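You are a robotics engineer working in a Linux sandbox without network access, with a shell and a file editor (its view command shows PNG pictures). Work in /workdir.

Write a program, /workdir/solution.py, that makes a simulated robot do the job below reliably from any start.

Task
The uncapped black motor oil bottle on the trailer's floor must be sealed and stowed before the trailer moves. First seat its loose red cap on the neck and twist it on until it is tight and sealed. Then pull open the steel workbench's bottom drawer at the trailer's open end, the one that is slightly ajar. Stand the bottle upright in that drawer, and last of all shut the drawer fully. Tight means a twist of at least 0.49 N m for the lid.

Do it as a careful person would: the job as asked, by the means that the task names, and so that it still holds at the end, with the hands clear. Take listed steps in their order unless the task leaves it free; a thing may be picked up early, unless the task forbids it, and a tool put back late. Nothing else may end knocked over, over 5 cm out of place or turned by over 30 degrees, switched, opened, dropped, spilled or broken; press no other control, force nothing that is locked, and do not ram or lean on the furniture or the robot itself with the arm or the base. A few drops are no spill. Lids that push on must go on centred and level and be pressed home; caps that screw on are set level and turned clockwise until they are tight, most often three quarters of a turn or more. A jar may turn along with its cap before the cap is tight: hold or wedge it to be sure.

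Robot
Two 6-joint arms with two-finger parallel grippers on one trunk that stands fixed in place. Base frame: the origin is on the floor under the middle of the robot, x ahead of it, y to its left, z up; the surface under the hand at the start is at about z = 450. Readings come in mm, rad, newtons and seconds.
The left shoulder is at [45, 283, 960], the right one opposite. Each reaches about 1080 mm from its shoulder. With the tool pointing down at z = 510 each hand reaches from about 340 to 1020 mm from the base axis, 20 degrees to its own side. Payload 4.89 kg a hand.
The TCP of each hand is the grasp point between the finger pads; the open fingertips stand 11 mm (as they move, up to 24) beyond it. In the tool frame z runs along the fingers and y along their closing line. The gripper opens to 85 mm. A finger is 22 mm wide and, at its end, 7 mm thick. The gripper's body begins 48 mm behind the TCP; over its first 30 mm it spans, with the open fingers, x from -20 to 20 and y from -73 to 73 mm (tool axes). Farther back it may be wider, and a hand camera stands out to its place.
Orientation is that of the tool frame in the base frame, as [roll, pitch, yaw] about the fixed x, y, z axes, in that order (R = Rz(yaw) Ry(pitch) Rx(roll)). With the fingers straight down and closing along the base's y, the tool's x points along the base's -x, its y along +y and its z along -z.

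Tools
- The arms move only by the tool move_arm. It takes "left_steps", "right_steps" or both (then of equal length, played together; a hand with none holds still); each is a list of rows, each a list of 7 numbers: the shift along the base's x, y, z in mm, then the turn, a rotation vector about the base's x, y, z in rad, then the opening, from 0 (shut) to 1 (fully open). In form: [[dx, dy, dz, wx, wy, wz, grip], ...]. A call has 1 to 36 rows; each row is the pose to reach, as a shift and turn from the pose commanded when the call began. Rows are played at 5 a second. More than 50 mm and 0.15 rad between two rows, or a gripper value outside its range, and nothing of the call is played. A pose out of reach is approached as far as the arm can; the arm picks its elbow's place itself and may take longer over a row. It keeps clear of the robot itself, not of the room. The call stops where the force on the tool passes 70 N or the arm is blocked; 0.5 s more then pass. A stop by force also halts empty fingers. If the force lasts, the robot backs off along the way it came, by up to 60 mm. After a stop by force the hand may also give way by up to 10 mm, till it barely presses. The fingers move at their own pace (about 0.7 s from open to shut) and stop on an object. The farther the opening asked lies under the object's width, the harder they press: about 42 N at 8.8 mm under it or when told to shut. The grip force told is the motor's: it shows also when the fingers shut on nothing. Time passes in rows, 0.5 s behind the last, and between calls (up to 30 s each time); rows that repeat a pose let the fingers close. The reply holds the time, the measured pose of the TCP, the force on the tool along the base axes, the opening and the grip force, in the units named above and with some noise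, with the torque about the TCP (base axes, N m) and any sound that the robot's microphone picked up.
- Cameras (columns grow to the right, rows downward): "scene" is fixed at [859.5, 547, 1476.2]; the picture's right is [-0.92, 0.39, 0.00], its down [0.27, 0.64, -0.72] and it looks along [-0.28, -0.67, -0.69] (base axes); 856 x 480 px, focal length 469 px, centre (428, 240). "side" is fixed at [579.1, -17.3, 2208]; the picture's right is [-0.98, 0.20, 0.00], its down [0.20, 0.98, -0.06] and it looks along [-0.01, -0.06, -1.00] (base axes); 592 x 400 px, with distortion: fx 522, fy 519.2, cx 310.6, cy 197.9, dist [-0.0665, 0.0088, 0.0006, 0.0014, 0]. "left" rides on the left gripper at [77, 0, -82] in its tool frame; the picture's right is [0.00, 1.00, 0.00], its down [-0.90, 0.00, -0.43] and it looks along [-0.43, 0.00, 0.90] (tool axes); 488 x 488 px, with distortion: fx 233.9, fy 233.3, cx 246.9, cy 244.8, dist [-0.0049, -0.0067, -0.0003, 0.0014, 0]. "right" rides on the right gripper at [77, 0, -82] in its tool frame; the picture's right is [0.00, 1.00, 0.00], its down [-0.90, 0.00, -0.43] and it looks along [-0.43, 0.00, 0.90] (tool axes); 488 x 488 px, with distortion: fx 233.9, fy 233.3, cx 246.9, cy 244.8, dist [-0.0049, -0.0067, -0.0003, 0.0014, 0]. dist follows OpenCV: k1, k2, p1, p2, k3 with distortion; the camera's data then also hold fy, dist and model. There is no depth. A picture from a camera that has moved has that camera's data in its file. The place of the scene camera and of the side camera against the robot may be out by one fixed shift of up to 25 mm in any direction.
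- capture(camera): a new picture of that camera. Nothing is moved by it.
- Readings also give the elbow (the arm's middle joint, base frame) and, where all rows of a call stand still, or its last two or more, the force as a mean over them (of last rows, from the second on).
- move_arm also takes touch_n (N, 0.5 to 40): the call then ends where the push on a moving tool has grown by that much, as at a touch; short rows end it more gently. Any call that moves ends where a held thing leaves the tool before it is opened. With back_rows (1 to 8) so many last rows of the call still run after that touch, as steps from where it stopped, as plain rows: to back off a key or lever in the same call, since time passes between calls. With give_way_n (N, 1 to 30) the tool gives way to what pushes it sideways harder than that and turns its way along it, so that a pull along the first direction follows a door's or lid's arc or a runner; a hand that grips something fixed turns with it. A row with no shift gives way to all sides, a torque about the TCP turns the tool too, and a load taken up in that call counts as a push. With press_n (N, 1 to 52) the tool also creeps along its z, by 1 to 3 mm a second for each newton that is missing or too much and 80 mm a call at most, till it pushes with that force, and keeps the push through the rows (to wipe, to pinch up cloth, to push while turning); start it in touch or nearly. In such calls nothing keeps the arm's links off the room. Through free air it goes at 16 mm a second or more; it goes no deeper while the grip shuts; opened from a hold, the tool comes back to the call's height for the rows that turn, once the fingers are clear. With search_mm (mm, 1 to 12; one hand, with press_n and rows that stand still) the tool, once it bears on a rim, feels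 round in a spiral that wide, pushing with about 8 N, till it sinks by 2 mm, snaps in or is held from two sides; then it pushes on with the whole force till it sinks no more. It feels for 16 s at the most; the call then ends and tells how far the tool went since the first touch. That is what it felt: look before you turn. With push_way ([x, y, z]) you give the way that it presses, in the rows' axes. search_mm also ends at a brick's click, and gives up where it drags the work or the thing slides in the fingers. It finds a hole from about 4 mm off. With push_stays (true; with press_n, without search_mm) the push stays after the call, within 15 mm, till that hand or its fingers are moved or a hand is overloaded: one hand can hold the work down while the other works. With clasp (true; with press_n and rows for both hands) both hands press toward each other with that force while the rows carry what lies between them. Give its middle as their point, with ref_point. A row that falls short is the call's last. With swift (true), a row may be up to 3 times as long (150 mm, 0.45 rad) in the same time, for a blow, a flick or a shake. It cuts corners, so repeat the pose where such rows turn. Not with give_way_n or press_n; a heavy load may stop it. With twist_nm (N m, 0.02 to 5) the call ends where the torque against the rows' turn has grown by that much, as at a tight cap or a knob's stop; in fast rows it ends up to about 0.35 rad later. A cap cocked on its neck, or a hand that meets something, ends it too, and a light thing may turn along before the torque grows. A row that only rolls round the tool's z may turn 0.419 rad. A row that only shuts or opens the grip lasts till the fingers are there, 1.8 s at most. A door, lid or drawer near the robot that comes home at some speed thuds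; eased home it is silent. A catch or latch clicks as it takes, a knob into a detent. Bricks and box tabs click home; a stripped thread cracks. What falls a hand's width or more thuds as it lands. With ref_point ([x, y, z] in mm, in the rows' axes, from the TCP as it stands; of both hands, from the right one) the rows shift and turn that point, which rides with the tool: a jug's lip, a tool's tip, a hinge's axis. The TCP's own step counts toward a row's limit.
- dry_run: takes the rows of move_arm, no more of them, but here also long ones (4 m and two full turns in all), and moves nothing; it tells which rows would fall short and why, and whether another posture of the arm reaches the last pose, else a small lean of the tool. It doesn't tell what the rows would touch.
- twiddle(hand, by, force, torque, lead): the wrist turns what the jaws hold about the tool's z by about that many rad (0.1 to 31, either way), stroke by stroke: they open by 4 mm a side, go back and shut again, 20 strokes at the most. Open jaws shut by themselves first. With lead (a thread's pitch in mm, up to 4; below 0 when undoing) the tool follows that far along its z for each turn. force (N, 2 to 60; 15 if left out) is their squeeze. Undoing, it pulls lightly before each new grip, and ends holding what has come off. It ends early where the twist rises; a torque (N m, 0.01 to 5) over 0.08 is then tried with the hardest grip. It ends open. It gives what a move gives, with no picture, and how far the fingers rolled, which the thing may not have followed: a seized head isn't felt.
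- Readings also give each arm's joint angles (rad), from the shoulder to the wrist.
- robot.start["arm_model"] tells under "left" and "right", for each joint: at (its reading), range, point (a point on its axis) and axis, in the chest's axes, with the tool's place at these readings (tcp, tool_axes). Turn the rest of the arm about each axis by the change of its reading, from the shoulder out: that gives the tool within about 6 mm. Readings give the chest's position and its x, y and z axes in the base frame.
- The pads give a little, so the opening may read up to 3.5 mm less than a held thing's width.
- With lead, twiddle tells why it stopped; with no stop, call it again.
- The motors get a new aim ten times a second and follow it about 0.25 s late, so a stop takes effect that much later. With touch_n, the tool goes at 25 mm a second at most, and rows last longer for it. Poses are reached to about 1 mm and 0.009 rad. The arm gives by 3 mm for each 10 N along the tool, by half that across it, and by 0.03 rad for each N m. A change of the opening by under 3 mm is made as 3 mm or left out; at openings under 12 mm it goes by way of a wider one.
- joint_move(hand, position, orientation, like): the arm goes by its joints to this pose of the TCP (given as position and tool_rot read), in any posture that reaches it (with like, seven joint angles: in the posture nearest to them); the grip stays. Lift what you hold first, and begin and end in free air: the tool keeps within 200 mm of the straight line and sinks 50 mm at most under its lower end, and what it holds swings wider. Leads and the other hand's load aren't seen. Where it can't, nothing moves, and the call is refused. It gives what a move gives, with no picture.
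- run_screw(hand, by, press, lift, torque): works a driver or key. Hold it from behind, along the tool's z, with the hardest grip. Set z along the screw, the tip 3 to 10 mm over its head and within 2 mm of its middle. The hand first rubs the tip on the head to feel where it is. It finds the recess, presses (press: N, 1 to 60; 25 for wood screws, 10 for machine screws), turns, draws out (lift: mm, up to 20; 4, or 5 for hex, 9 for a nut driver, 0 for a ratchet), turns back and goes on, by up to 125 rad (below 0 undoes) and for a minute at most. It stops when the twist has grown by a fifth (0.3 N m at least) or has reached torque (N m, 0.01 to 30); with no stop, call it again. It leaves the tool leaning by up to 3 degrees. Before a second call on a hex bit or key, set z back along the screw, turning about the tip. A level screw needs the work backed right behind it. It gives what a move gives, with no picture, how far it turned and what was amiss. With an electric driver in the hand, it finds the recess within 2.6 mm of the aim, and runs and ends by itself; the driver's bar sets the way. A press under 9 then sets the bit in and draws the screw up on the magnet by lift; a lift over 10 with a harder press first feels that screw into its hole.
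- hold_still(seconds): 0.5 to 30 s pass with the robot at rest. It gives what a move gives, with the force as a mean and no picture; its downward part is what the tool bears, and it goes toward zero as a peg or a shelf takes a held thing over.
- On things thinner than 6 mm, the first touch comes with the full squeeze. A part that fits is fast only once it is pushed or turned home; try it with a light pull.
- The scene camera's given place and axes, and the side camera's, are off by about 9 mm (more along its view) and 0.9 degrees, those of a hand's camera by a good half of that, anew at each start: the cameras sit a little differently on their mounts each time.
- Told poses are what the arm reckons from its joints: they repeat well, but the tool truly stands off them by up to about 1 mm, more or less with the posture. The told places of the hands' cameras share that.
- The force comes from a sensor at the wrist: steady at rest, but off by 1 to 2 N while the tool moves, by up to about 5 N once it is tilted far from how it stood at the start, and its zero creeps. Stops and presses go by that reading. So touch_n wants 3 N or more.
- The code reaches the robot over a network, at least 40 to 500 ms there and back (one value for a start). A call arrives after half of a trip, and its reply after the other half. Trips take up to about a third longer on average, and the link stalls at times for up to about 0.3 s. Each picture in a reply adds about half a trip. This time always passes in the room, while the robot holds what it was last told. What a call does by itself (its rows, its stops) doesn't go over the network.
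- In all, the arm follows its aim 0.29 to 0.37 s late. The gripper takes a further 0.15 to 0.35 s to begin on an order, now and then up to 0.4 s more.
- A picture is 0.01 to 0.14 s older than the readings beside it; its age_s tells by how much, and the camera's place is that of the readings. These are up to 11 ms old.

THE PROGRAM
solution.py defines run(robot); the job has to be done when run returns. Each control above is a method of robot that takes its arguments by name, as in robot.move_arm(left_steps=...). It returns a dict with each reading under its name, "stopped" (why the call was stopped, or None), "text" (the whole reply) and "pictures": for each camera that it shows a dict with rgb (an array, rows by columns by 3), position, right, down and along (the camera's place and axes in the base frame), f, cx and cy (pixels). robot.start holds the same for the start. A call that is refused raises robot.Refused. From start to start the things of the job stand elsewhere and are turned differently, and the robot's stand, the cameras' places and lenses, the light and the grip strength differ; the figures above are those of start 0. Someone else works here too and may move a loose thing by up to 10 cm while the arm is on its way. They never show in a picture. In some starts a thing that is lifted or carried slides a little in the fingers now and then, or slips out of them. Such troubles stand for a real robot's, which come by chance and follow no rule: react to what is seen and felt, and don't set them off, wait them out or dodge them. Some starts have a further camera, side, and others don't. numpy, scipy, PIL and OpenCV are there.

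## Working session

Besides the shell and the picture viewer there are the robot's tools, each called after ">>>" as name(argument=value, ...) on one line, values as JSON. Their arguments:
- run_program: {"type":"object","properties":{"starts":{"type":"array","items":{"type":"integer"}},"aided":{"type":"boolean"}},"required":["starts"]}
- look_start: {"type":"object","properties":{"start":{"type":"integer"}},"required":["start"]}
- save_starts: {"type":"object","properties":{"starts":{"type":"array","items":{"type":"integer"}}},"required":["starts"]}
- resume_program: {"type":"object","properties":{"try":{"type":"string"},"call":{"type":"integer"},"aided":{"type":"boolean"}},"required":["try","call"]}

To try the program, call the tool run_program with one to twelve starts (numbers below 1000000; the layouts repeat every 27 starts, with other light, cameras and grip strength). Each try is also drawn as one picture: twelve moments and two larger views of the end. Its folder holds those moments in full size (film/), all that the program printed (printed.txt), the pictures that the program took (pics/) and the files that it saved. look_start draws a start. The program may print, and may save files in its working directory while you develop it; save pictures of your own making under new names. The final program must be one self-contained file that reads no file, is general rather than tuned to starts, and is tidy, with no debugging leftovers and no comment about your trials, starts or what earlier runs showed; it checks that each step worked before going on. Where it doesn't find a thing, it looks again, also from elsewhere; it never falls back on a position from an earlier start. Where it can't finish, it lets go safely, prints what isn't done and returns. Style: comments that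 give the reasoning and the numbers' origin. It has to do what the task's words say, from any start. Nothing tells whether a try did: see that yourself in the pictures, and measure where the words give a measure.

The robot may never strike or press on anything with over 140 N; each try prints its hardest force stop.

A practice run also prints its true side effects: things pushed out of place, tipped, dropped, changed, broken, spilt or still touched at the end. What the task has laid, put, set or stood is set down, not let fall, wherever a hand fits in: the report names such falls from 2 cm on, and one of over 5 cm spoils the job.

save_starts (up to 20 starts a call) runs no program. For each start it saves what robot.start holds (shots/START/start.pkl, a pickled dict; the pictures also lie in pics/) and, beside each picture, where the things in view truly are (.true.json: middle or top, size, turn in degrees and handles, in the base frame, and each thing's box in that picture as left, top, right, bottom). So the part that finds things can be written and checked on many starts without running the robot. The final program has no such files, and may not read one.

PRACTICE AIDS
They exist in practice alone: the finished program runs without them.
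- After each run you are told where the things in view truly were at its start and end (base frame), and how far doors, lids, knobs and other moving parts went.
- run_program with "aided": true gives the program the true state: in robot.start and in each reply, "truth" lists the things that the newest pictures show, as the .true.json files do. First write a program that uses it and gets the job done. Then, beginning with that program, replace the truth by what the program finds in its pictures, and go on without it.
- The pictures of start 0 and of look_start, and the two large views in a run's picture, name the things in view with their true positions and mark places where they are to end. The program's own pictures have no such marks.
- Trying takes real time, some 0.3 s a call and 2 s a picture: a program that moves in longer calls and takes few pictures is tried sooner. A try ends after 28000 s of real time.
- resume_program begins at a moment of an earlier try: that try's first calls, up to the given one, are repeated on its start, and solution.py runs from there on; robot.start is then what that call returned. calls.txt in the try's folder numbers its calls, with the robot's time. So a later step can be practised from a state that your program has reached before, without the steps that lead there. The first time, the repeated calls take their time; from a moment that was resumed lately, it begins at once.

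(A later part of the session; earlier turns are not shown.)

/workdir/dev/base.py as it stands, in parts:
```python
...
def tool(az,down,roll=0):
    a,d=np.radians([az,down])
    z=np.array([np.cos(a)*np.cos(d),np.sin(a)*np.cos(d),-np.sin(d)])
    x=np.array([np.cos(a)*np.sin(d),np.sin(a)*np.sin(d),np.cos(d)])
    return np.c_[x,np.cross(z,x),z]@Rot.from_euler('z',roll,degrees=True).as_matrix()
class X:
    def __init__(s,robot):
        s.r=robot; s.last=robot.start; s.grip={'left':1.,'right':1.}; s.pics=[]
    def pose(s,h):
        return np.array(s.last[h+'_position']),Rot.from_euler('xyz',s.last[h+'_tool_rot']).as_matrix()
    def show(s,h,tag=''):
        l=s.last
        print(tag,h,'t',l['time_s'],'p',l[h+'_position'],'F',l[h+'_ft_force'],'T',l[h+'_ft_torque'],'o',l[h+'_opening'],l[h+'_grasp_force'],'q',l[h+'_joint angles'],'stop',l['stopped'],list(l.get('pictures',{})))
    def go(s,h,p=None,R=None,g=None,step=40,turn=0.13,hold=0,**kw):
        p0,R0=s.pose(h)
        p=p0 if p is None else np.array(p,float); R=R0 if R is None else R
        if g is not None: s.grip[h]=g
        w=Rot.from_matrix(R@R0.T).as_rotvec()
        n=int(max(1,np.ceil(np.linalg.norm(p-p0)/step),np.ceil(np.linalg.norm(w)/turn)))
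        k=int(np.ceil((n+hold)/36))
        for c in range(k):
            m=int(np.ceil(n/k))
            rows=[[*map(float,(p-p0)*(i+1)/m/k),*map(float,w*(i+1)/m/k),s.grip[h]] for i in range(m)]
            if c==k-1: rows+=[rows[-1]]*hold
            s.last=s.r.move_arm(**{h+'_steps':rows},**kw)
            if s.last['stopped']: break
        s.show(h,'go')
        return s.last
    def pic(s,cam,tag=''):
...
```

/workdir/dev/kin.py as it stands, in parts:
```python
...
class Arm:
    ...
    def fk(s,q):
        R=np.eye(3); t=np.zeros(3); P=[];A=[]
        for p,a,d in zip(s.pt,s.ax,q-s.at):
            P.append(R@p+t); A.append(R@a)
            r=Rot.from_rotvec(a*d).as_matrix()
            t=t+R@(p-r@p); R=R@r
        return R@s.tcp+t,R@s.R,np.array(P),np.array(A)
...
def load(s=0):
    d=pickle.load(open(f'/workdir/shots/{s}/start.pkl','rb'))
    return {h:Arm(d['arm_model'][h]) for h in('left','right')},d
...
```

>>> run_program(starts=[0,1], aided=true)

```text
start 0: the program ran to its end; ended at 31 s after 25 calls; force stops 0; side effects: none; picture: runs/004_start0/film.png
truly, at the start (base frame, mm): motor oil bottle middle [631.0, 198.0, 561.0], turned -43.0 degrees; steel workbench near bottom drawer middle [713.0, -532.0, 696.0], slid to 40.0 (shut 0.0, open 320.0); tie-down strap middle [375.0, -479.0, 975.0]; plywood board middle [830.0, 592.0, 880.0], turned -80.0 degrees
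truly, at the end (base frame, mm): motor oil bottle middle [631.0, 198.0, 561.0], turned -43.0 degrees; steel workbench near bottom drawer middle [713.0, -532.0, 696.0], slid to 40.0 (shut 0.0, open 320.0); oil bottle middle [658.0, -445.0, 716.0], turned 177.0 degrees; tie-down strap middle [375.0, -479.0, 975.0]; hitch ball middle [550.0, -446.0, 664.0], turned -160.0 degrees; oil bottle middle [776.0, -443.0, 716.0], turned -179.0 degrees; steel workbench near second drawer middle [713.0, -581.0, 907.0], slid to 0.0 (shut 0.0, open 320.0); steel workbench near third drawer middle [713.0, -588.0, 1039.0], slid to 0.0 (shut 0.0, open 320.0)
truly, parts that move: steel workbench near bottom drawer slides from 0 (shut) to 320 (open) mm: 40 at the start, 40 to 40 on the way, 40 at the end; steel workbench near second drawer slides from 0 (shut) to 320 (open) mm: 0 at the start, 0 to 0 on the way, 0 at the end; steel workbench near third drawer slides from 0 (shut) to 320 (open) mm: 0 at the start, 0 to 0 on the way, 0 at the end; steel workbench near fourth drawer slides from 0 (shut) to 320 (open) mm: 0 at the start, 0 to 0 on the way, 0 at the end
8, 1.501, 2.717, 0.923] stop None []
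go right t 13.7 p [599.5, -262.0, 848.2] F [3.3, 4.4, -1.6] T [-0.38, 0.14, -0.52] o 0.0 32.0 q [0.426, 0.801, 0.0, 1.499, 1.311, 2.648, 1.038] stop None []
go right t 15.1 p [599.6, -201.5, 848.3] F [3.4, 4.5, -2.0] T [-0.42, 0.13, -0.54] o 0.0 31.3 q [0.506, 0.876, 0.0, 1.332, 1.15, 2.58, 1.121] stop None []
go right t 16.6 p [599.8, -141.1, 848.2] F [3.7, 4.5, -1.5] T [-0.35, 0.13, -0.56] o 0.0 31.5 q [0.579, 0.967, 0.0, 1.14, 0.998, 2.515, 1.18] stop None []
go right t 18.1 p [599.5, -81.5, 847.9] F [3.6, 4.5, -2.1] T [-0.47, 0.13, -0.57] o 0.0 32.2 q [0.644, 1.079, 0.0, 0.909, 0.843, 2.456, 1.227] stop None []
go right t 20.8 p [599.4, -31.2, 848.4] F [3.3, 4.5, -2.1] T [-0.45, 0.12, -0.51] o 0.0 31.8 q [0.695, 1.203, 0.0, 0.651, 0.686, 2.41, 1.257] stop None []
time_s: 20.8
left_position: [520.0, 259.8, 1049.7]
left_tool_rot: [3.141, 0.0, 3.14]
left_ft_force: [-0.2, 0.3, 0.1]
left_ft_torque: [-0.04, -0.03, 0.01]
left_opening: 85.2
left_grasp_force: 0.0
left_joint angles: [0.056, -0.03, 0.0, 1.84, 1.81, 1.571, 0.056]
left_elbow: [47.0, 413.9, 1384.9]
right_position: [599.4, -31.2, 848.4]
right_tool_rot: [-1.836, -0.007, -3.136]
right_ft_force: [3.3, 4.5, -2.1]
right_ft_torque: [-0.45, 0.12, -0.51]
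right_opening: 0.0
right_grasp_force: 31.8
right_joint angles: [0.695, 1.203, 0.0, 0.651, 0.686, 2.41, 1.257]
right_elbow: [359.9, -161.1, 1113.0]
right joints allow a turn about the tool's z of: [1.745, -4.189]
chest position: [0.1, 0.1, 960.0]
chest axes: [[1.0, 0.0, 0.0], [0.0, 1.0, -0.0001], [0.0, 0.0001, 1.0]]
go right t 22.7 p [600.2, -31.6, 848.4] F [3.1, 4.6, -1.8] T [-0.41, 0.13, -0.49] o 37.9 0.2 q [0.693, 1.203, 0.0, 0.649, 0.684, 2.41, 1.257] stop None []
go right t 23.6 p [599.8, -18.0, 851.7] F [3.4, 4.7, -1.8] T [-0.4, 0.13, -0.55] o 37.9 0.0 q [0.705, 1.241, 0.0, 0.562, 0.63, 2.398, 1.264] stop None []
go right t 24.5 p [599.8, -25.3, 877.3] F [2.9, 4.5, -2.2] T [-0.47, 0.11, -0.45] o 37.9 0.2 q [0.7, 1.192, 0.0, 0.595, 0.618, 2.405, 1.258] stop None []
go right t 26.0 p [599.9, -25.3, 877.3] F [3.4, 4.6, -2.1] T [-0.45, 0.13, -0.52] o 85.2 0.1 q [0.7, 1.192, 0.0, 0.595, 0.618, 2.405, 1.26] stop None []
go right t 27.0 p [599.9, -25.3, 877.3] F [3.5, 4.5, -2.0] T [-0.44, 0.13, -0.53] o 85.2 0.1 q [0.7, 1.192, 0.0, 0.595, 0.618, 2.405, 1.26] stop None []
go right t 30.6 p [600.0, -200.5, 930.0] F [1.0, 2.6, -0.6] T [-0.38, 0.14, -0.1] o 85.2 0.0 q [0.349, 0.44, 0.0, 1.621, 1.864, 2.054, 1.972] stop None []

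start 1: the program ran to its end; ended at 38 s after 25 calls; force stops 0; side effects: none; picture: runs/004_start1/film.png
truly, at the start (base frame, mm): motor oil bottle middle [438.0, 90.0, 561.0], turned 103.0 degrees; steel workbench near bottom drawer middle [713.0, -532.0, 696.0], slid to 40.0 (shut 0.0, open 320.0); steel workbench near bottom drawer inside top [713.0, -595.0, 610.0], turned -180.0 degrees; tie-down strap middle [375.0, -479.0, 975.0]
truly, at the end (base frame, mm): motor oil bottle middle [438.0, 90.0, 561.0], turned 103.0 degrees; steel workbench near bottom drawer middle [713.0, -532.0, 696.0], slid to 40.0 (shut 0.0, open 320.0); steel workbench near bottom drawer inside top [713.0, -595.0, 610.0], turned -180.0 degrees; tie-down strap middle [375.0, -479.0, 975.0]; steel workbench near second drawer middle [713.0, -581.0, 907.0], slid to 0.0 (shut 0.0, open 320.0); steel workbench near third drawer middle [713.0, -588.0, 1039.0], slid to 0.0 (shut 0.0, open 320.0)
truly, parts that move: steel workbench near bottom drawer slides from 0 (shut) to 320 (open) mm: 40 at the start, 40 to 40 on the way, 40 at the end; steel workbench near second drawer slides from 0 (shut) to 320 (open) mm: 0 at the start, 0 to 0 on the way, 0 at the end; steel workbench near third drawer slides from 0 (shut) to 320 (open) mm: 0 at the start, 0 to 0 on the way, 0 at the end; steel workbench near fourth drawer slides from 0 (shut) to 320 (open) mm: 0 at the start, 0 to 0 on the way, 0 at the end
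.34, 0.74, 0.0, 1.641, 1.492, 2.714, 0.932] stop None []
go right t 17.0 p [600.2, -259.7, 848.7] F [5.8, -0.2, 0.3] T [0.17, 0.18, -0.81] o 0.0 28.0 q [0.428, 0.803, 0.0, 1.491, 1.304, 2.642, 1.047] stop None []
go right t 18.7 p [599.8, -199.3, 848.9] F [5.9, 0.2, 1.0] T [0.25, 0.19, -0.81] o 0.0 27.5 q [0.508, 0.88, 0.0, 1.323, 1.141, 2.574, 1.129] stop None []
go right t 20.4 p [599.9, -139.4, 848.6] F [6.1, -0.2, 0.9] T [0.24, 0.2, -0.86] o 0.0 27.2 q [0.579, 0.97, 0.0, 1.131, 0.991, 2.51, 1.187] stop None []
go right t 22.1 p [599.9, -80.1, 848.9] F [6.0, 0.2, 0.5] T [0.18, 0.19, -0.84] o 0.0 27.9 q [0.644, 1.082, 0.0, 0.899, 0.834, 2.452, 1.232] stop None []
go right t 25.0 p [599.8, -29.8, 848.8] F [6.2, -0.2, 0.8] T [0.24, 0.2, -0.86] o 0.0 27.2 q [0.695, 1.208, 0.0, 0.639, 0.677, 2.407, 1.264] stop None []
time_s: 25.0
left_position: [519.9, 259.7, 1050.3]
left_tool_rot: [3.141, 0.0, 3.141]
left_ft_force: [0.1, 0.2, -0.1]
left_ft_torque: [-0.04, 0.0, -0.01]
left_opening: 85.3
left_grasp_force: 0.1
left_joint angles: [0.056, -0.03, 0.0, 1.84, 1.81, 1.571, 0.056]
left_elbow: [47.0, 413.8, 1385.0]
right_position: [599.8, -29.8, 848.8]
right_tool_rot: [-1.836, -0.002, -3.14]
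right_ft_force: [6.2, -0.2, 0.8]
right_ft_torque: [0.24, 0.2, -0.86]
right_opening: 0.0
right_grasp_force: 27.2
right_joint angles: [0.695, 1.208, 0.0, 0.639, 0.677, 2.407, 1.264]
right_elbow: [361.1, -159.9, 1110.9]
right joints allow a turn about the tool's z of: [1.745, -4.189]
chest position: [0.1, -0.0, 959.9]
chest axes: [[1.0, 0.0, 0.0], [0.0, 1.0, 0.0], [0.0, 0.0, 1.0]]
go right t 27.1 p [599.8, -29.9, 848.8] F [6.0, -0.3, 0.8] T [0.25, 0.2, -0.84] o 38.0 0.0 q [0.695, 1.208, 0.0, 0.637, 0.677, 2.407, 1.264] stop None []
go right t 28.3 p [600.1, -17.4, 851.9] F [6.2, 0.4, 0.6] T [0.19, 0.2, -0.88] o 38.0 0.0 q [0.705, 1.246, 0.0, 0.552, 0.625, 2.396, 1.269] stop None []
go right t 29.4 p [599.8, -25.4, 877.0] F [5.9, 0.5, 0.2] T [0.13, 0.2, -0.83] o 38.0 0.2 q [0.698, 1.196, 0.0, 0.59, 0.616, 2.403, 1.265] stop None []
go right t 31.4 p [599.7, -25.1, 877.2] F [6.1, 0.8, 0.1] T [0.1, 0.21, -0.86] o 85.3 0.1 q [0.698, 1.196, 0.0, 0.588, 0.613, 2.403, 1.265] stop None []
go right t 32.8 p [599.7, -25.1, 877.2] F [5.9, 0.6, 0.0] T [0.1, 0.21, -0.84] o 85.3 0.2 q [0.698, 1.196, 0.0, 0.588, 0.613, 2.403, 1.265] stop None []
go right t 36.9 p [599.6, -199.9, 929.5] F [2.2, 0.9, 0.7] T [0.0, 0.27, -0.18] o 85.3 0.1 q [0.351, 0.442, 0.0, 1.621, 1.862, 2.054, 1.974] stop None []
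```

```bash
cd /workdir/runs/004_start0; grep -E '^go' printed.txt | cut -c1-260 | head -12;  grep -E '^go' printed.txt | cut -c1-400 | tail -7; cat > /workdir/dev/mont.py <<'E'
import sys,glob
from PIL import Image, ImageDraw
# mont.py out ncols size files...
out,n,sz=sys.argv[1],int(sys.argv[2]),int(sys.argv[3]); fs=sys.argv[4:]
M=Image.new('RGB',(sz*n,sz*((len(fs)+n-1)//n)))
for i,f in enumerate(fs):
    im=Image.open(f).convert('RGB'); k=sz/max(im.size); im=im.resize((int(im.width*k),int(im.height*k)),Image.BICUBIC)
    ImageDraw.Draw(im).text((3,3),'/'.join(f.split('/')[-3:]),fill=(0,255,0))
    M.paste(im,(sz*(i%n),sz*(i//n)))
M.save(out)
E
python3 /workdir/dev/mont.py /tmp/m.png 3 488 $(ls pics/*.png | grep -v 000_)
```

```text
go left t 1.5 p [519.5, 260.1, 1049.6] F [-0.6, -0.4, -0.3] T [0.08, -0.07, 0.01] o 85.2 0.0 q [0.056, -0.031, 0.0, 1.843, 1.813, 1.569, 0.054] stop None []
go right t 2.6 p [479.5, -149.9, 999.7] F [0.0, 0.3, -0.1] T [-0.04, 0.0, -0.03] o 85.2 0.0 q [0.302, 0.038, 0.0, 1.906, 1.943, 1.574, 0.302] stop None []
go right t 5.5 p [580.8, -200.2, 900.6] F [3.4, 5.0, -1.3] T [-0.37, 0.12, -0.54] o 37.9 0.1 q [0.522, 0.777, 0.0, 1.365, 1.073, 2.567, 1.141] stop None []
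go right t 7.2 p [600.0, -303.7, 852.4] F [3.4, 5.3, -1.4] T [-0.37, 0.13, -0.53] o 37.9 0.0 q [0.365, 0.754, 0.0, 1.592, 1.412, 2.693, 0.984] stop None []
go right t 8.2 p [600.2, -325.2, 847.5] F [3.3, 4.8, -1.8] T [-0.41, 0.14, -0.51] o 37.9 0.0 q [0.333, 0.742, 0.0, 1.644, 1.496, 2.719, 0.937] stop None []
go right t 9.1 p [600.1, -324.9, 847.5] F [3.4, 4.9, -2.1] T [-0.45, 0.14, -0.54] o 37.9 0.1 q [0.333, 0.742, 0.0, 1.644, 1.496, 2.719, 0.937] stop None []
go right t 10.0 p [600.1, -321.8, 848.4] F [3.2, 4.7, -2.3] T [-0.47, 0.14, -0.5] o 37.9 0.0 q [0.339, 0.74, 0.0, 1.646, 1.503, 2.717, 0.922] stop None []
go right t 12.1 p [599.3, -321.2, 848.4] F [3.3, 4.4, -1.7] T [-0.38, 0.12, -0.53] o 0.0 31.5 q [0.339, 0.738, 0.0, 1.648, 1.501, 2.717, 0.923] stop None []
go right t 13.7 p [599.5, -262.0, 848.2] F [3.3, 4.4, -1.6] T [-0.38, 0.14, -0.52] o 0.0 32.0 q [0.426, 0.801, 0.0, 1.499, 1.311, 2.648, 1.038] stop None []
go right t 15.1 p [599.6, -201.5, 848.3] F [3.4, 4.5, -2.0] T [-0.42, 0.13, -0.54] o 0.0 31.3 q [0.506, 0.876, 0.0, 1.332, 1.15, 2.58, 1.121] stop None []
go right t 16.6 p [599.8, -141.1, 848.2] F [3.7, 4.5, -1.5] T [-0.35, 0.13, -0.56] o 0.0 31.5 q [0.579, 0.967, 0.0, 1.14, 0.998, 2.515, 1.18] stop None []
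go right t 18.1 p [599.5, -81.5, 847.9] F [3.6, 4.5, -2.1] T [-0.47, 0.13, -0.57] o 0.0 32.2 q [0.644, 1.079, 0.0, 0.909, 0.843, 2.456, 1.227] stop None []
go right t 20.8 p [599.4, -31.2, 848.4] F [3.3, 4.5, -2.1] T [-0.45, 0.12, -0.51] o 0.0 31.8 q [0.695, 1.203, 0.0, 0.651, 0.686, 2.41, 1.257] stop None []
go right t 22.7 p [600.2, -31.6, 848.4] F [3.1, 4.6, -1.8] T [-0.41, 0.13, -0.49] o 37.9 0.2 q [0.693, 1.203, 0.0, 0.649, 0.684, 2.41, 1.257] stop None []
go right t 23.6 p [599.8, -18.0, 851.7] F [3.4, 4.7, -1.8] T [-0.4, 0.13, -0.55] o 37.9 0.0 q [0.705, 1.241, 0.0, 0.562, 0.63, 2.398, 1.264] stop None []
go right t 24.5 p [599.8, -25.3, 877.3] F [2.9, 4.5, -2.2] T [-0.47, 0.11, -0.45] o 37.9 0.2 q [0.7, 1.192, 0.0, 0.595, 0.618, 2.405, 1.258] stop None []
go right t 26.0 p [599.9, -25.3, 877.3] F [3.4, 4.6, -2.1] T [-0.45, 0.13, -0.52] o 85.2 0.1 q [0.7, 1.192, 0.0, 0.595, 0.618, 2.405, 1.26] stop None []
go right t 27.0 p [599.9, -25.3, 877.3] F [3.5, 4.5, -2.0] T [-0.44, 0.13, -0.53] o 85.2 0.1 q [0.7, 1.192, 0.0, 0.595, 0.618, 2.405, 1.26] stop None []
go right t 30.6 p [600.0, -200.5, 930.0] F [1.0, 2.6, -0.6] T [-0.38, 0.14, -0.1] o 85.2 0.0 q [0.349, 0.44, 0.0, 1.621, 1.864, 2.054, 1.972] stop None []
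```

View /tmp/m.png

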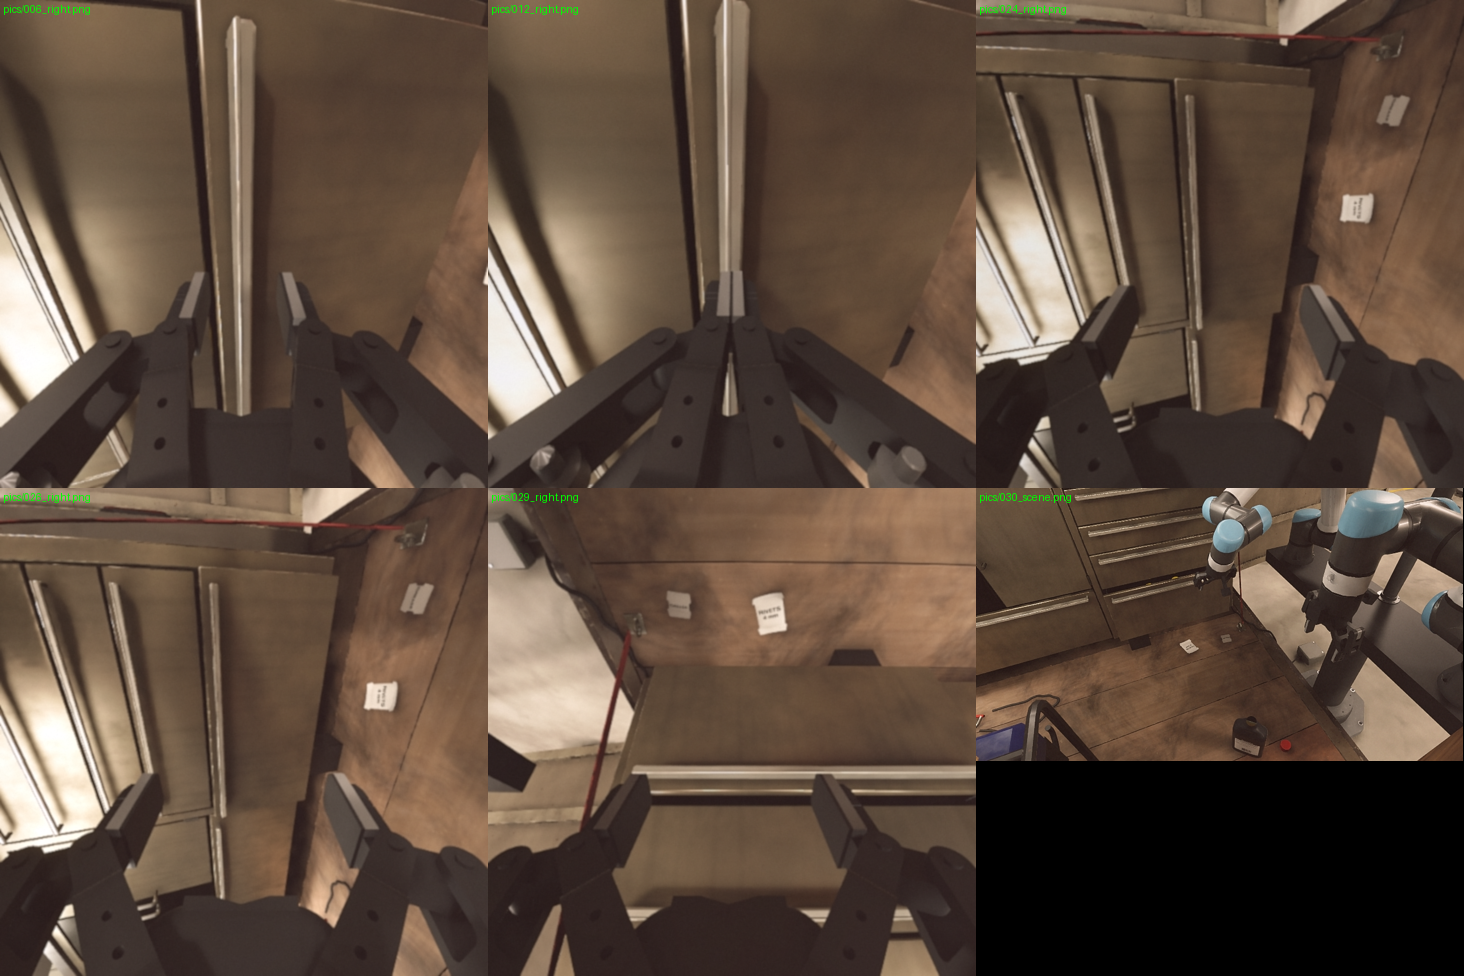

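```bash
cd /workdir/runs/004_start0; sed -n 6,32p printed.txt | cut -c1-400; cat pics/006_right.json
cd /workdir/dev; cat > t2.py <<'E'
from kin import *
np.set_printoptions(precision=3,suppress=True,linewidth=200)
A,d=load(0); a=A['right']
for q in ([0.333,0.742,1.644,1.496,2.719,0.937],[0.705,1.241,0.562,0.63,2.398,1.264],[0.7,1.192,0.595,0.618,2.405,1.258],[0.428,0.74,1.653,1.41,2.649,-0.531],[0.695,1.203,0.651,0.686,2.41,1.257]):
    t,r,P,Ax=a.fk(np.array(q))
    J=np.r_[np.cross(Ax,t-P).T/1000,Ax.T]
    print(t,np.linalg.svd(J)[1],np.linalg.det(J),P[2:].round(0).tolist())
E
python3 t2.py
```

```text
go right t 9.1 p [600.1, -324.9, 847.5] F [3.4, 4.9, -2.1] T [-0.45, 0.14, -0.54] o 37.9 0.1 q [0.333, 0.742, 0.0, 1.644, 1.496, 2.719, 0.937] stop None []
time_s: 9.1
left_position: [519.9, 259.8, 1049.7]
left_tool_rot: [3.141, 0.0, 3.14]
left_ft_force: [-0.1, 0.2, -0.2]
left_ft_torque: [-0.02, -0.02, 0.0]
left_opening: 85.2
left_grasp_force: 0.1
left_joint angles: [0.056, -0.03, 0.0, 1.84, 1.81, 1.571, 0.054]
left_elbow: [47.0, 413.9, 1384.9]
right_position: [600.1, -324.9, 847.5]
right_tool_rot: [-1.831, 0.002, 3.138]
right_ft_force: [3.4, 4.9, -2.1]
right_ft_torque: [-0.45, 0.14, -0.54]
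right_opening: 37.9
right_grasp_force: 0.1
right_joint angles: [0.333, 0.742, 0.0, 1.644, 1.496, 2.719, 0.937]
right_elbow: [329.2, -319.0, 1273.0]
right hand out of reach, approached as far as the arm can: row 1 (row 1: the arm would meet the robot's body; short by 4.0 mm and 0.0 rad)
right joints allow a turn about the tool's z of: [0.175, -2.618]
chest position: [0.1, 0.1, 960.0]
chest axes: [[1.0, 0.0, 0.0], [0.0, 1.0, 0.0], [0.0, 0.0, 1.0]]
go right t 10.0 p [600.1, -321.8, 848.4] F [3.2, 4.7, -2.3] T [-0.47, 0.14, -0.5] o 37.9 0.0 q [0.339, 0.74, 0.0, 1.646, 1.503, 2.717, 0.922] stop None []
go right t 12.1 p [599.3, -321.2, 848.4] F [3.3, 4.4, -1.7] T [-0.38, 0.12, -0.53] o 0.0 31.5 q [0.339, 0.738, 0.0, 1.648, 1.501, 2.717, 0.923] stop None []
go right t 13.7 p [599.5, -262.0, 848.2] F [3.3, 4.4, -1.6] T [-0.38, 0.14, -0.52] o 0.0 32.0 q [0.426, 0.801, 0.0, 1.499, 1.311, 2.648, 1.038] stop None []
go right t 15.1 p [599.6, -201.5, 848.3] F [3.4, 4.5, -2.0] T [-0.42, 0.13, -0.54] o 0.0 31.3 q [0.506, 0.876, 0.0, 1.332, 1.15, 2.58, 1.121] stop None []
go right t 16.6 p [599.8, -141.1, 848.2] F [3.7, 4.5, -1.5] T [-0.35, 0.13, -0.56] o 0.0 31.5 q [0.579, 0.967, 0.0, 1.14, 0.998, 2.515, 1.18] stop None []
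{"position": [523.6, -224.8, 872.6], "right": [0.001, 0.2577, -0.9663], "down": [0.9042, 0.4125, 0.1109], "along": [0.4271, -0.8737, -0.2326], "f": 233.9, "cx": 246.9, "cy": 244.8, "fy": 233.3, "dist": [-0.0049, -0.0067, -0.0003, 0.0014, 0], "model": "radial", "age_s": 0.029}[ 600.377 -324.88   847.728] [2.04  1.4   0.686 0.472 0.308 0.148] 0.042178575377955406 [[329.0, -320.0, 1273.0], [583.0, -232.0, 988.0], [542.0, -112.0, 988.0], [601.0, -188.0, 884.0]]
[599.892 -18.581 851.743] [1.975 1.458 0.74  0.602 0.448 0.086] 0.049439314655194105 [[362.0, -154.0, 1098.0], [652.0, 93.0, 1007.0], [570.0, 190.0, 1007.0], [600.0, 118.0, 889.0]]
[599.526 -24.772 877.43 ] [1.974 1.457 0.737 0.598 0.445 0.091] 0.05126196079925667 [[358.0, -160.0, 1117.0], [650.0, 86.0, 1033.0], [569.0, 184.0, 1033.0], [599.0, 112.0, 915.0]]
[ 560.157 -278.977  840.005] [2.023 1.41  0.659 0.468 0.324 0.168] 0.047808260557289775 [[318.0, -295.0, 1274.0], [561.0, -184.0, 987.0], [508.0, -68.0, 987.0], [559.0, -142.0, 877.0]]
[599.092 -30.534 847.871] [1.978 1.456 0.734 0.597 0.44  0.099] 0.05479641174566744 [[360.0, -161.0, 1113.0], [649.0, 80.0, 1003.0], [568.0, 178.0, 1003.0], [599.0, 107.0, 885.0]]
```

```bash
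cd /workdir/dev && python3 - <<'E'
import re
s=open('base.py').read()
s=s.replace("l['stopped'],list(l.get('pictures',{})))","l['stopped'],[t for t in l['text'].split('\\n') if 'reach' in t or 'sound' in t or 'heard' in t])")
open('base.py','w').write(s)
E
cat > e2.py <<'E'
def run(robot):
    x=X(robot); h='left'
    x.go('right',[300,-200,1100],tool(180,90))
    x.go(h,[600,150,1000],tool(180,90))
    R=tool(-90,15,90)
    x.go(h,[640,-100,900],R,g=0.45)
    c=np.array([640,-371,835.]); z=R[:,2]
    x.go(h,c-z*70,R,hold=2); x.pic(h)
    x.go(h,c-z*30,R)
    x.go(h,c-z*(-5),R,touch_n=4,step=5); print(x.last['text'])
    p,_=x.pose(h)
    x.go(h,p-z*4,R)
    x.go(h,g=0,hold=3); x.pic(h)
    for i in range(4):
        p,_=x.pose(h)
        x.go(h,p+[0,60,0],step=15)
    p,_=x.pose(h)
    x.go(h,p+[0,50,0],step=5,touch_n=15); print(x.last['text'])
    x.go(h,g=0.45,hold=2)
    p,_=x.pose(h)
    x.go(h,p-z*50)
    x.go(h,[640,-50,1000])
    x.go(h,[640,-130,1000],tool(-90,65,0),g=1); x.pic(h)
    x.go(h,[700,-180,930],tool(-90,65,0)); x.pic(h)
    x.go(h,[600,-230,930],tool(-90,75,90)); x.pic(h)
    x.pic('scene')
E
cat base.py e2.py > ../solution.py
```

```text
(no output)
```

>>> run_program(starts=[0], aided=true)

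```text
start 0: the program ran to its end; ended at 36 s after 25 calls; force stops 0; side effects: none; picture: runs/005_start0/film.png
truly, at the start (base frame, mm): motor oil bottle middle [631.0, 198.0, 561.0], turned -43.0 degrees; steel workbench near bottom drawer middle [713.0, -532.0, 696.0], slid to 40.0 (shut 0.0, open 320.0); tie-down strap middle [375.0, -479.0, 975.0]; plywood board middle [830.0, 592.0, 880.0], turned -80.0 degrees
truly, at the end (base frame, mm): motor oil bottle middle [631.0, 198.0, 561.0], turned -43.0 degrees; steel workbench near bottom drawer middle [713.0, -252.0, 696.0], slid to 319.8 (shut 0.0, open 320.0); steel workbench near bottom drawer inside top [713.0, -315.0, 610.0], turned -180.0 degrees; oil bottle middle [658.0, -165.0, 716.0], turned 176.0 degrees; hitch ball middle [550.0, -166.0, 664.0], turned -160.0 degrees; oil bottle middle [776.0, -163.0, 716.0], turned -179.0 degrees; tie-down strap middle [375.0, -479.0, 975.0]; steel workbench near second drawer middle [713.0, -581.0, 907.0], slid to 0.0 (shut 0.0, open 320.0); steel workbench near third drawer middle [713.0, -588.0, 1039.0], slid to 0.0 (shut 0.0, open 320.0); steel workbench near fourth drawer middle [713.0, -586.0, 1148.0], slid to 0.0 (shut 0.0, open 320.0)
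truly, parts that move: steel workbench near bottom drawer slides from 0 (shut) to 320 (open) mm: 40 at the start, 35.6 to 319.8 on the way, 319.8 at the end; steel workbench near second drawer slides from 0 (shut) to 320 (open) mm: 0 at the start, 0 to 0 on the way, 0 at the end; steel workbench near third drawer slides from 0 (shut) to 320 (open) mm: 0 at the start, 0 to 0 on the way, 0 at the end; steel workbench near fourth drawer slides from 0 (shut) to 320 (open) mm: 0 at the start, 0 to 0 on the way, 0 at the end
.216, 3.468, 0.511, 1.096] stop None []
go left t 18.6 p [639.6, -178.5, 839.2] F [-0.4, -1.3, 4.9] T [-0.4, 0.31, 0.05] o 15.1 41.5 q [0.365, 1.14, 0.0, 1.384, 3.478, 0.44, 0.998] stop None []
go left t 20.1 p [639.6, -118.3, 839.5] F [-0.3, -1.7, 5.2] T [-0.5, 0.23, -0.17] o 15.1 42.2 q [0.276, 1.073, 0.0, 1.536, 3.433, 0.368, 0.859] stop None []
go left t 22.9 p [639.5, -75.3, 839.2] F [2.5, -2.8, 5.6] T [-0.5, 0.08, -0.08] o 15.1 41.6 q [0.209, 1.03, 0.0, 1.634, 3.368, 0.314, 0.73] stop stopped in row 10 (left hand): the force on the tool changed by as much as was asked; the commanded pose now lies on the row's line, as far along as the tool got []
time_s: 22.9
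left_position: [639.5, -75.3, 839.2]
left_tool_rot: [-1.808, 0.0, 3.14]
left_ft_force: [2.5, -2.8, 5.6]
left_ft_torque: [-0.5, 0.08, -0.08]
left_opening: 15.1
left_grasp_force: 41.6
left_joint angles: [0.209, 1.03, 0.0, 1.634, 3.368, 0.314, 0.73]
left_elbow: [415.0, 338.0, 1179.1]
right_position: [300.2, -199.9, 1100.1]
right_tool_rot: [-3.141, 0.002, 3.142]
right_ft_force: [-0.3, 0.2, 0.3]
right_ft_torque: [-0.01, -0.04, -0.02]
right_opening: 85.2
right_grasp_force: 0.1
right_joint angles: [0.318, -0.478, 0.0, 2.037, 1.56, 1.573, 0.318]
right_elbow: [-128.0, -474.0, 1336.9]
left joints allow a turn about the tool's z of: [3.665, -2.269]
chest position: [0.1, 0.1, 960.0]
chest axes: [[1.0, 0.0, 0.0], [0.0, 1.0, 0.0], [0.0, 0.0, 1.0]]
stopped in row 10 (left hand): the force on the tool changed by as much as was asked; the commanded pose now lies on the row's line, as far along as the tool got
go left t 25.0 p [639.3, -74.9, 838.9] F [0.5, 1.1, 1.5] T [0.04, 0.01, -0.12] o 38.4 0.1 q [0.208, 1.03, 0.0, 1.634, 3.372, 0.314, 0.731] stop None []
go left t 26.1 p [639.8, -26.7, 850.8] F [0.9, 0.9, 1.0] T [0.01, 0.01, -0.2] o 38.4 0.1 q [0.133, 0.915, 0.0, 1.761, 3.136, 0.295, 0.476] stop None []
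go left t 27.6 p [639.8, -50.2, 1000.7] F [0.3, 1.4, 1.5] T [0.03, 0.0, -0.13] o 38.4 0.0 q [0.171, 0.654, 0.0, 1.733, 2.948, 0.316, 0.581] stop None []
go left t 31.1 p [639.8, -129.8, 1000.1] F [0.3, -0.2, 0.8] T [0.05, 0.06, -0.04] o 85.2 0.0 q [0.475, 0.616, 0.0, 1.234, 2.059, 1.19, 2.084] stop None []
go left t 32.5 p [700.5, -179.6, 929.8] F [0.2, 0.0, 1.7] T [0.07, 0.03, -0.03] o 85.2 0.1 q [0.494, 0.871, 0.0, 0.974, 2.059, 1.187, 2.101] stop None []
go left t 35.9 p [600.3, -229.6, 929.7] F [0.4, 0.3, 0.8] T [-0.01, 0.06, -0.03] o 85.2 0.1 q [0.656, 0.815, 0.0, 1.03, 2.011, 1.358, 0.675] stop None []
```

```bash
cd /workdir/runs/005_start0; grep -E '^go' printed.txt | cut -c1-260 | head -12; python3 /workdir/dev/mont.py /tmp/m.png 3 650 $(ls pics/*.png | grep -v 000_)
```

```text
go right t 1.5 p [300.0, -200.2, 1099.1] F [0.0, 0.3, 0.1] T [-0.05, -0.01, -0.02] o 85.2 0.0 q [0.319, -0.48, 0.0, 2.04, 1.566, 1.573, 0.319] stop None []
go left t 2.8 p [599.9, 149.8, 1000.2] F [-0.1, -0.1, -0.2] T [0.02, 0.01, 0.01] o 85.2 0.1 q [0.241, 0.281, 0.0, 1.618, 1.899, 1.573, 0.239] stop None []
go left t 5.7 p [639.5, -99.8, 899.8] F [0.3, 1.4, 1.3] T [0.0, 0.01, -0.1] o 38.4 0.1 q [0.25, 0.918, 0.0, 1.625, 3.293, 0.363, 0.785] stop None []
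go left t 8.0 p [640.4, -303.1, 853.1] F [0.5, 1.0, 1.6] T [0.07, 0.03, -0.13] o 38.4 0.0 q [0.522, 1.269, 0.0, 1.023, 3.374, 0.578, 1.152] stop None []
go left t 9.2 p [640.1, -342.3, 842.8] F [0.7, 1.2, 1.4] T [0.03, 0.02, -0.17] o 38.4 0.1 q [0.567, 1.354, 0.0, 0.86, 3.323, 0.616, 1.187] stop None []
go left t 11.1 p [640.7, -362.8, 837.7] F [0.2, 1.4, 1.2] T [0.0, -0.01, -0.1] o 38.4 0.0 q [0.588, 1.408, 0.0, 0.756, 3.288, 0.637, 1.206] stop stopped in row 7 (left hand): the force on the tool changed by as much as was asked; the commanded pose now lies on
go left t 12.0 p [639.9, -358.8, 838.5] F [0.4, 1.2, 1.5] T [0.05, 0.0, -0.12] o 38.4 0.0 q [0.586, 1.391, 0.0, 0.785, 3.295, 0.639, 1.187] stop None []
go left t 14.1 p [639.7, -359.1, 839.6] F [1.2, -0.7, 3.6] T [-0.54, 0.25, -0.03] o 15.1 41.4 q [0.585, 1.403, 0.0, 0.771, 3.313, 0.634, 1.213] stop None []
go left t 15.7 p [639.6, -298.6, 839.3] F [0.4, -0.2, 6.1] T [-0.36, 0.41, -0.12] o 15.1 41.4 q [0.518, 1.293, 0.0, 1.023, 3.414, 0.576, 1.162] stop None []
go left t 17.1 p [639.6, -239.2, 839.4] F [1.7, -3.0, 6.2] T [-0.42, 0.53, 0.38] o 15.1 42.5 q [0.445, 1.211, 0.0, 1.216, 3.468, 0.511, 1.096] stop None []
go left t 18.6 p [639.6, -178.5, 839.2] F [-0.4, -1.3, 4.9] T [-0.4, 0.31, 0.05] o 15.1 41.5 q [0.365, 1.14, 0.0, 1.384, 3.478, 0.44, 0.998] stop None []
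go left t 20.1 p [639.6, -118.3, 839.5] F [-0.3, -1.7, 5.2] T [-0.5, 0.23, -0.17] o 15.1 42.2 q [0.276, 1.073, 0.0, 1.536, 3.433, 0.368, 0.859] stop None []
```

View /tmp/m.png

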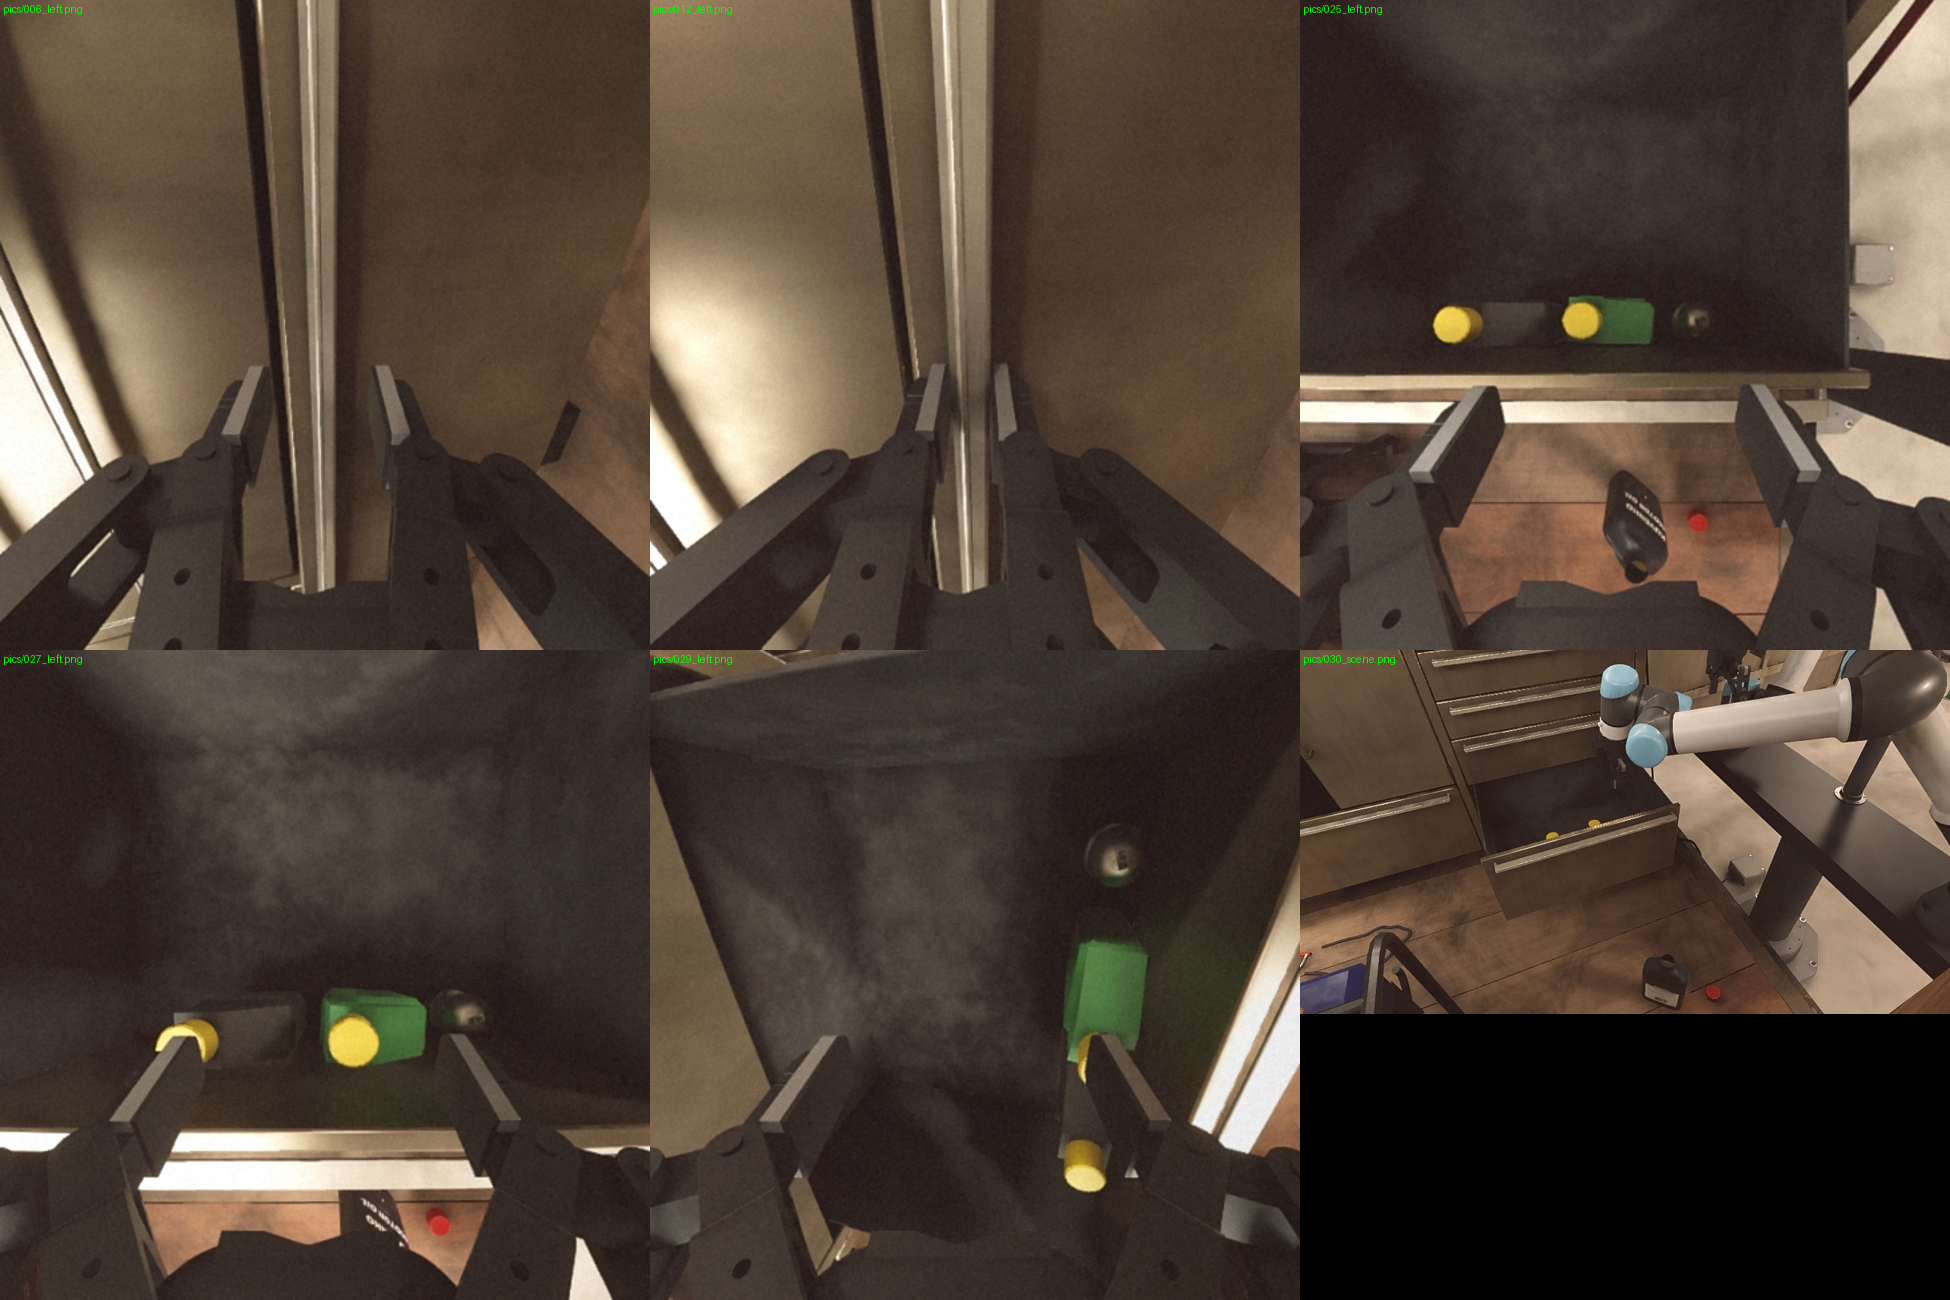

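```bash
cd /workdir/dev && (cat base.py e2.py | sed -e "s/; print(x.last\['text'\])//" -e "s/s.show(h,'go')/s.log.write(str([s.last[k] for k in (h+'_position',h+'_ft_force',h+'_opening','stopped')])+'\\\\n'); s.log.flush()/" -e "s/s.pics=\[\]/s.pics=[]; s.log=open('log.txt','w')/") > ../solution.py; python3 -c "import ast;ast.parse(open('/workdir/solution.py').read())"
```

```text
(no output)
```

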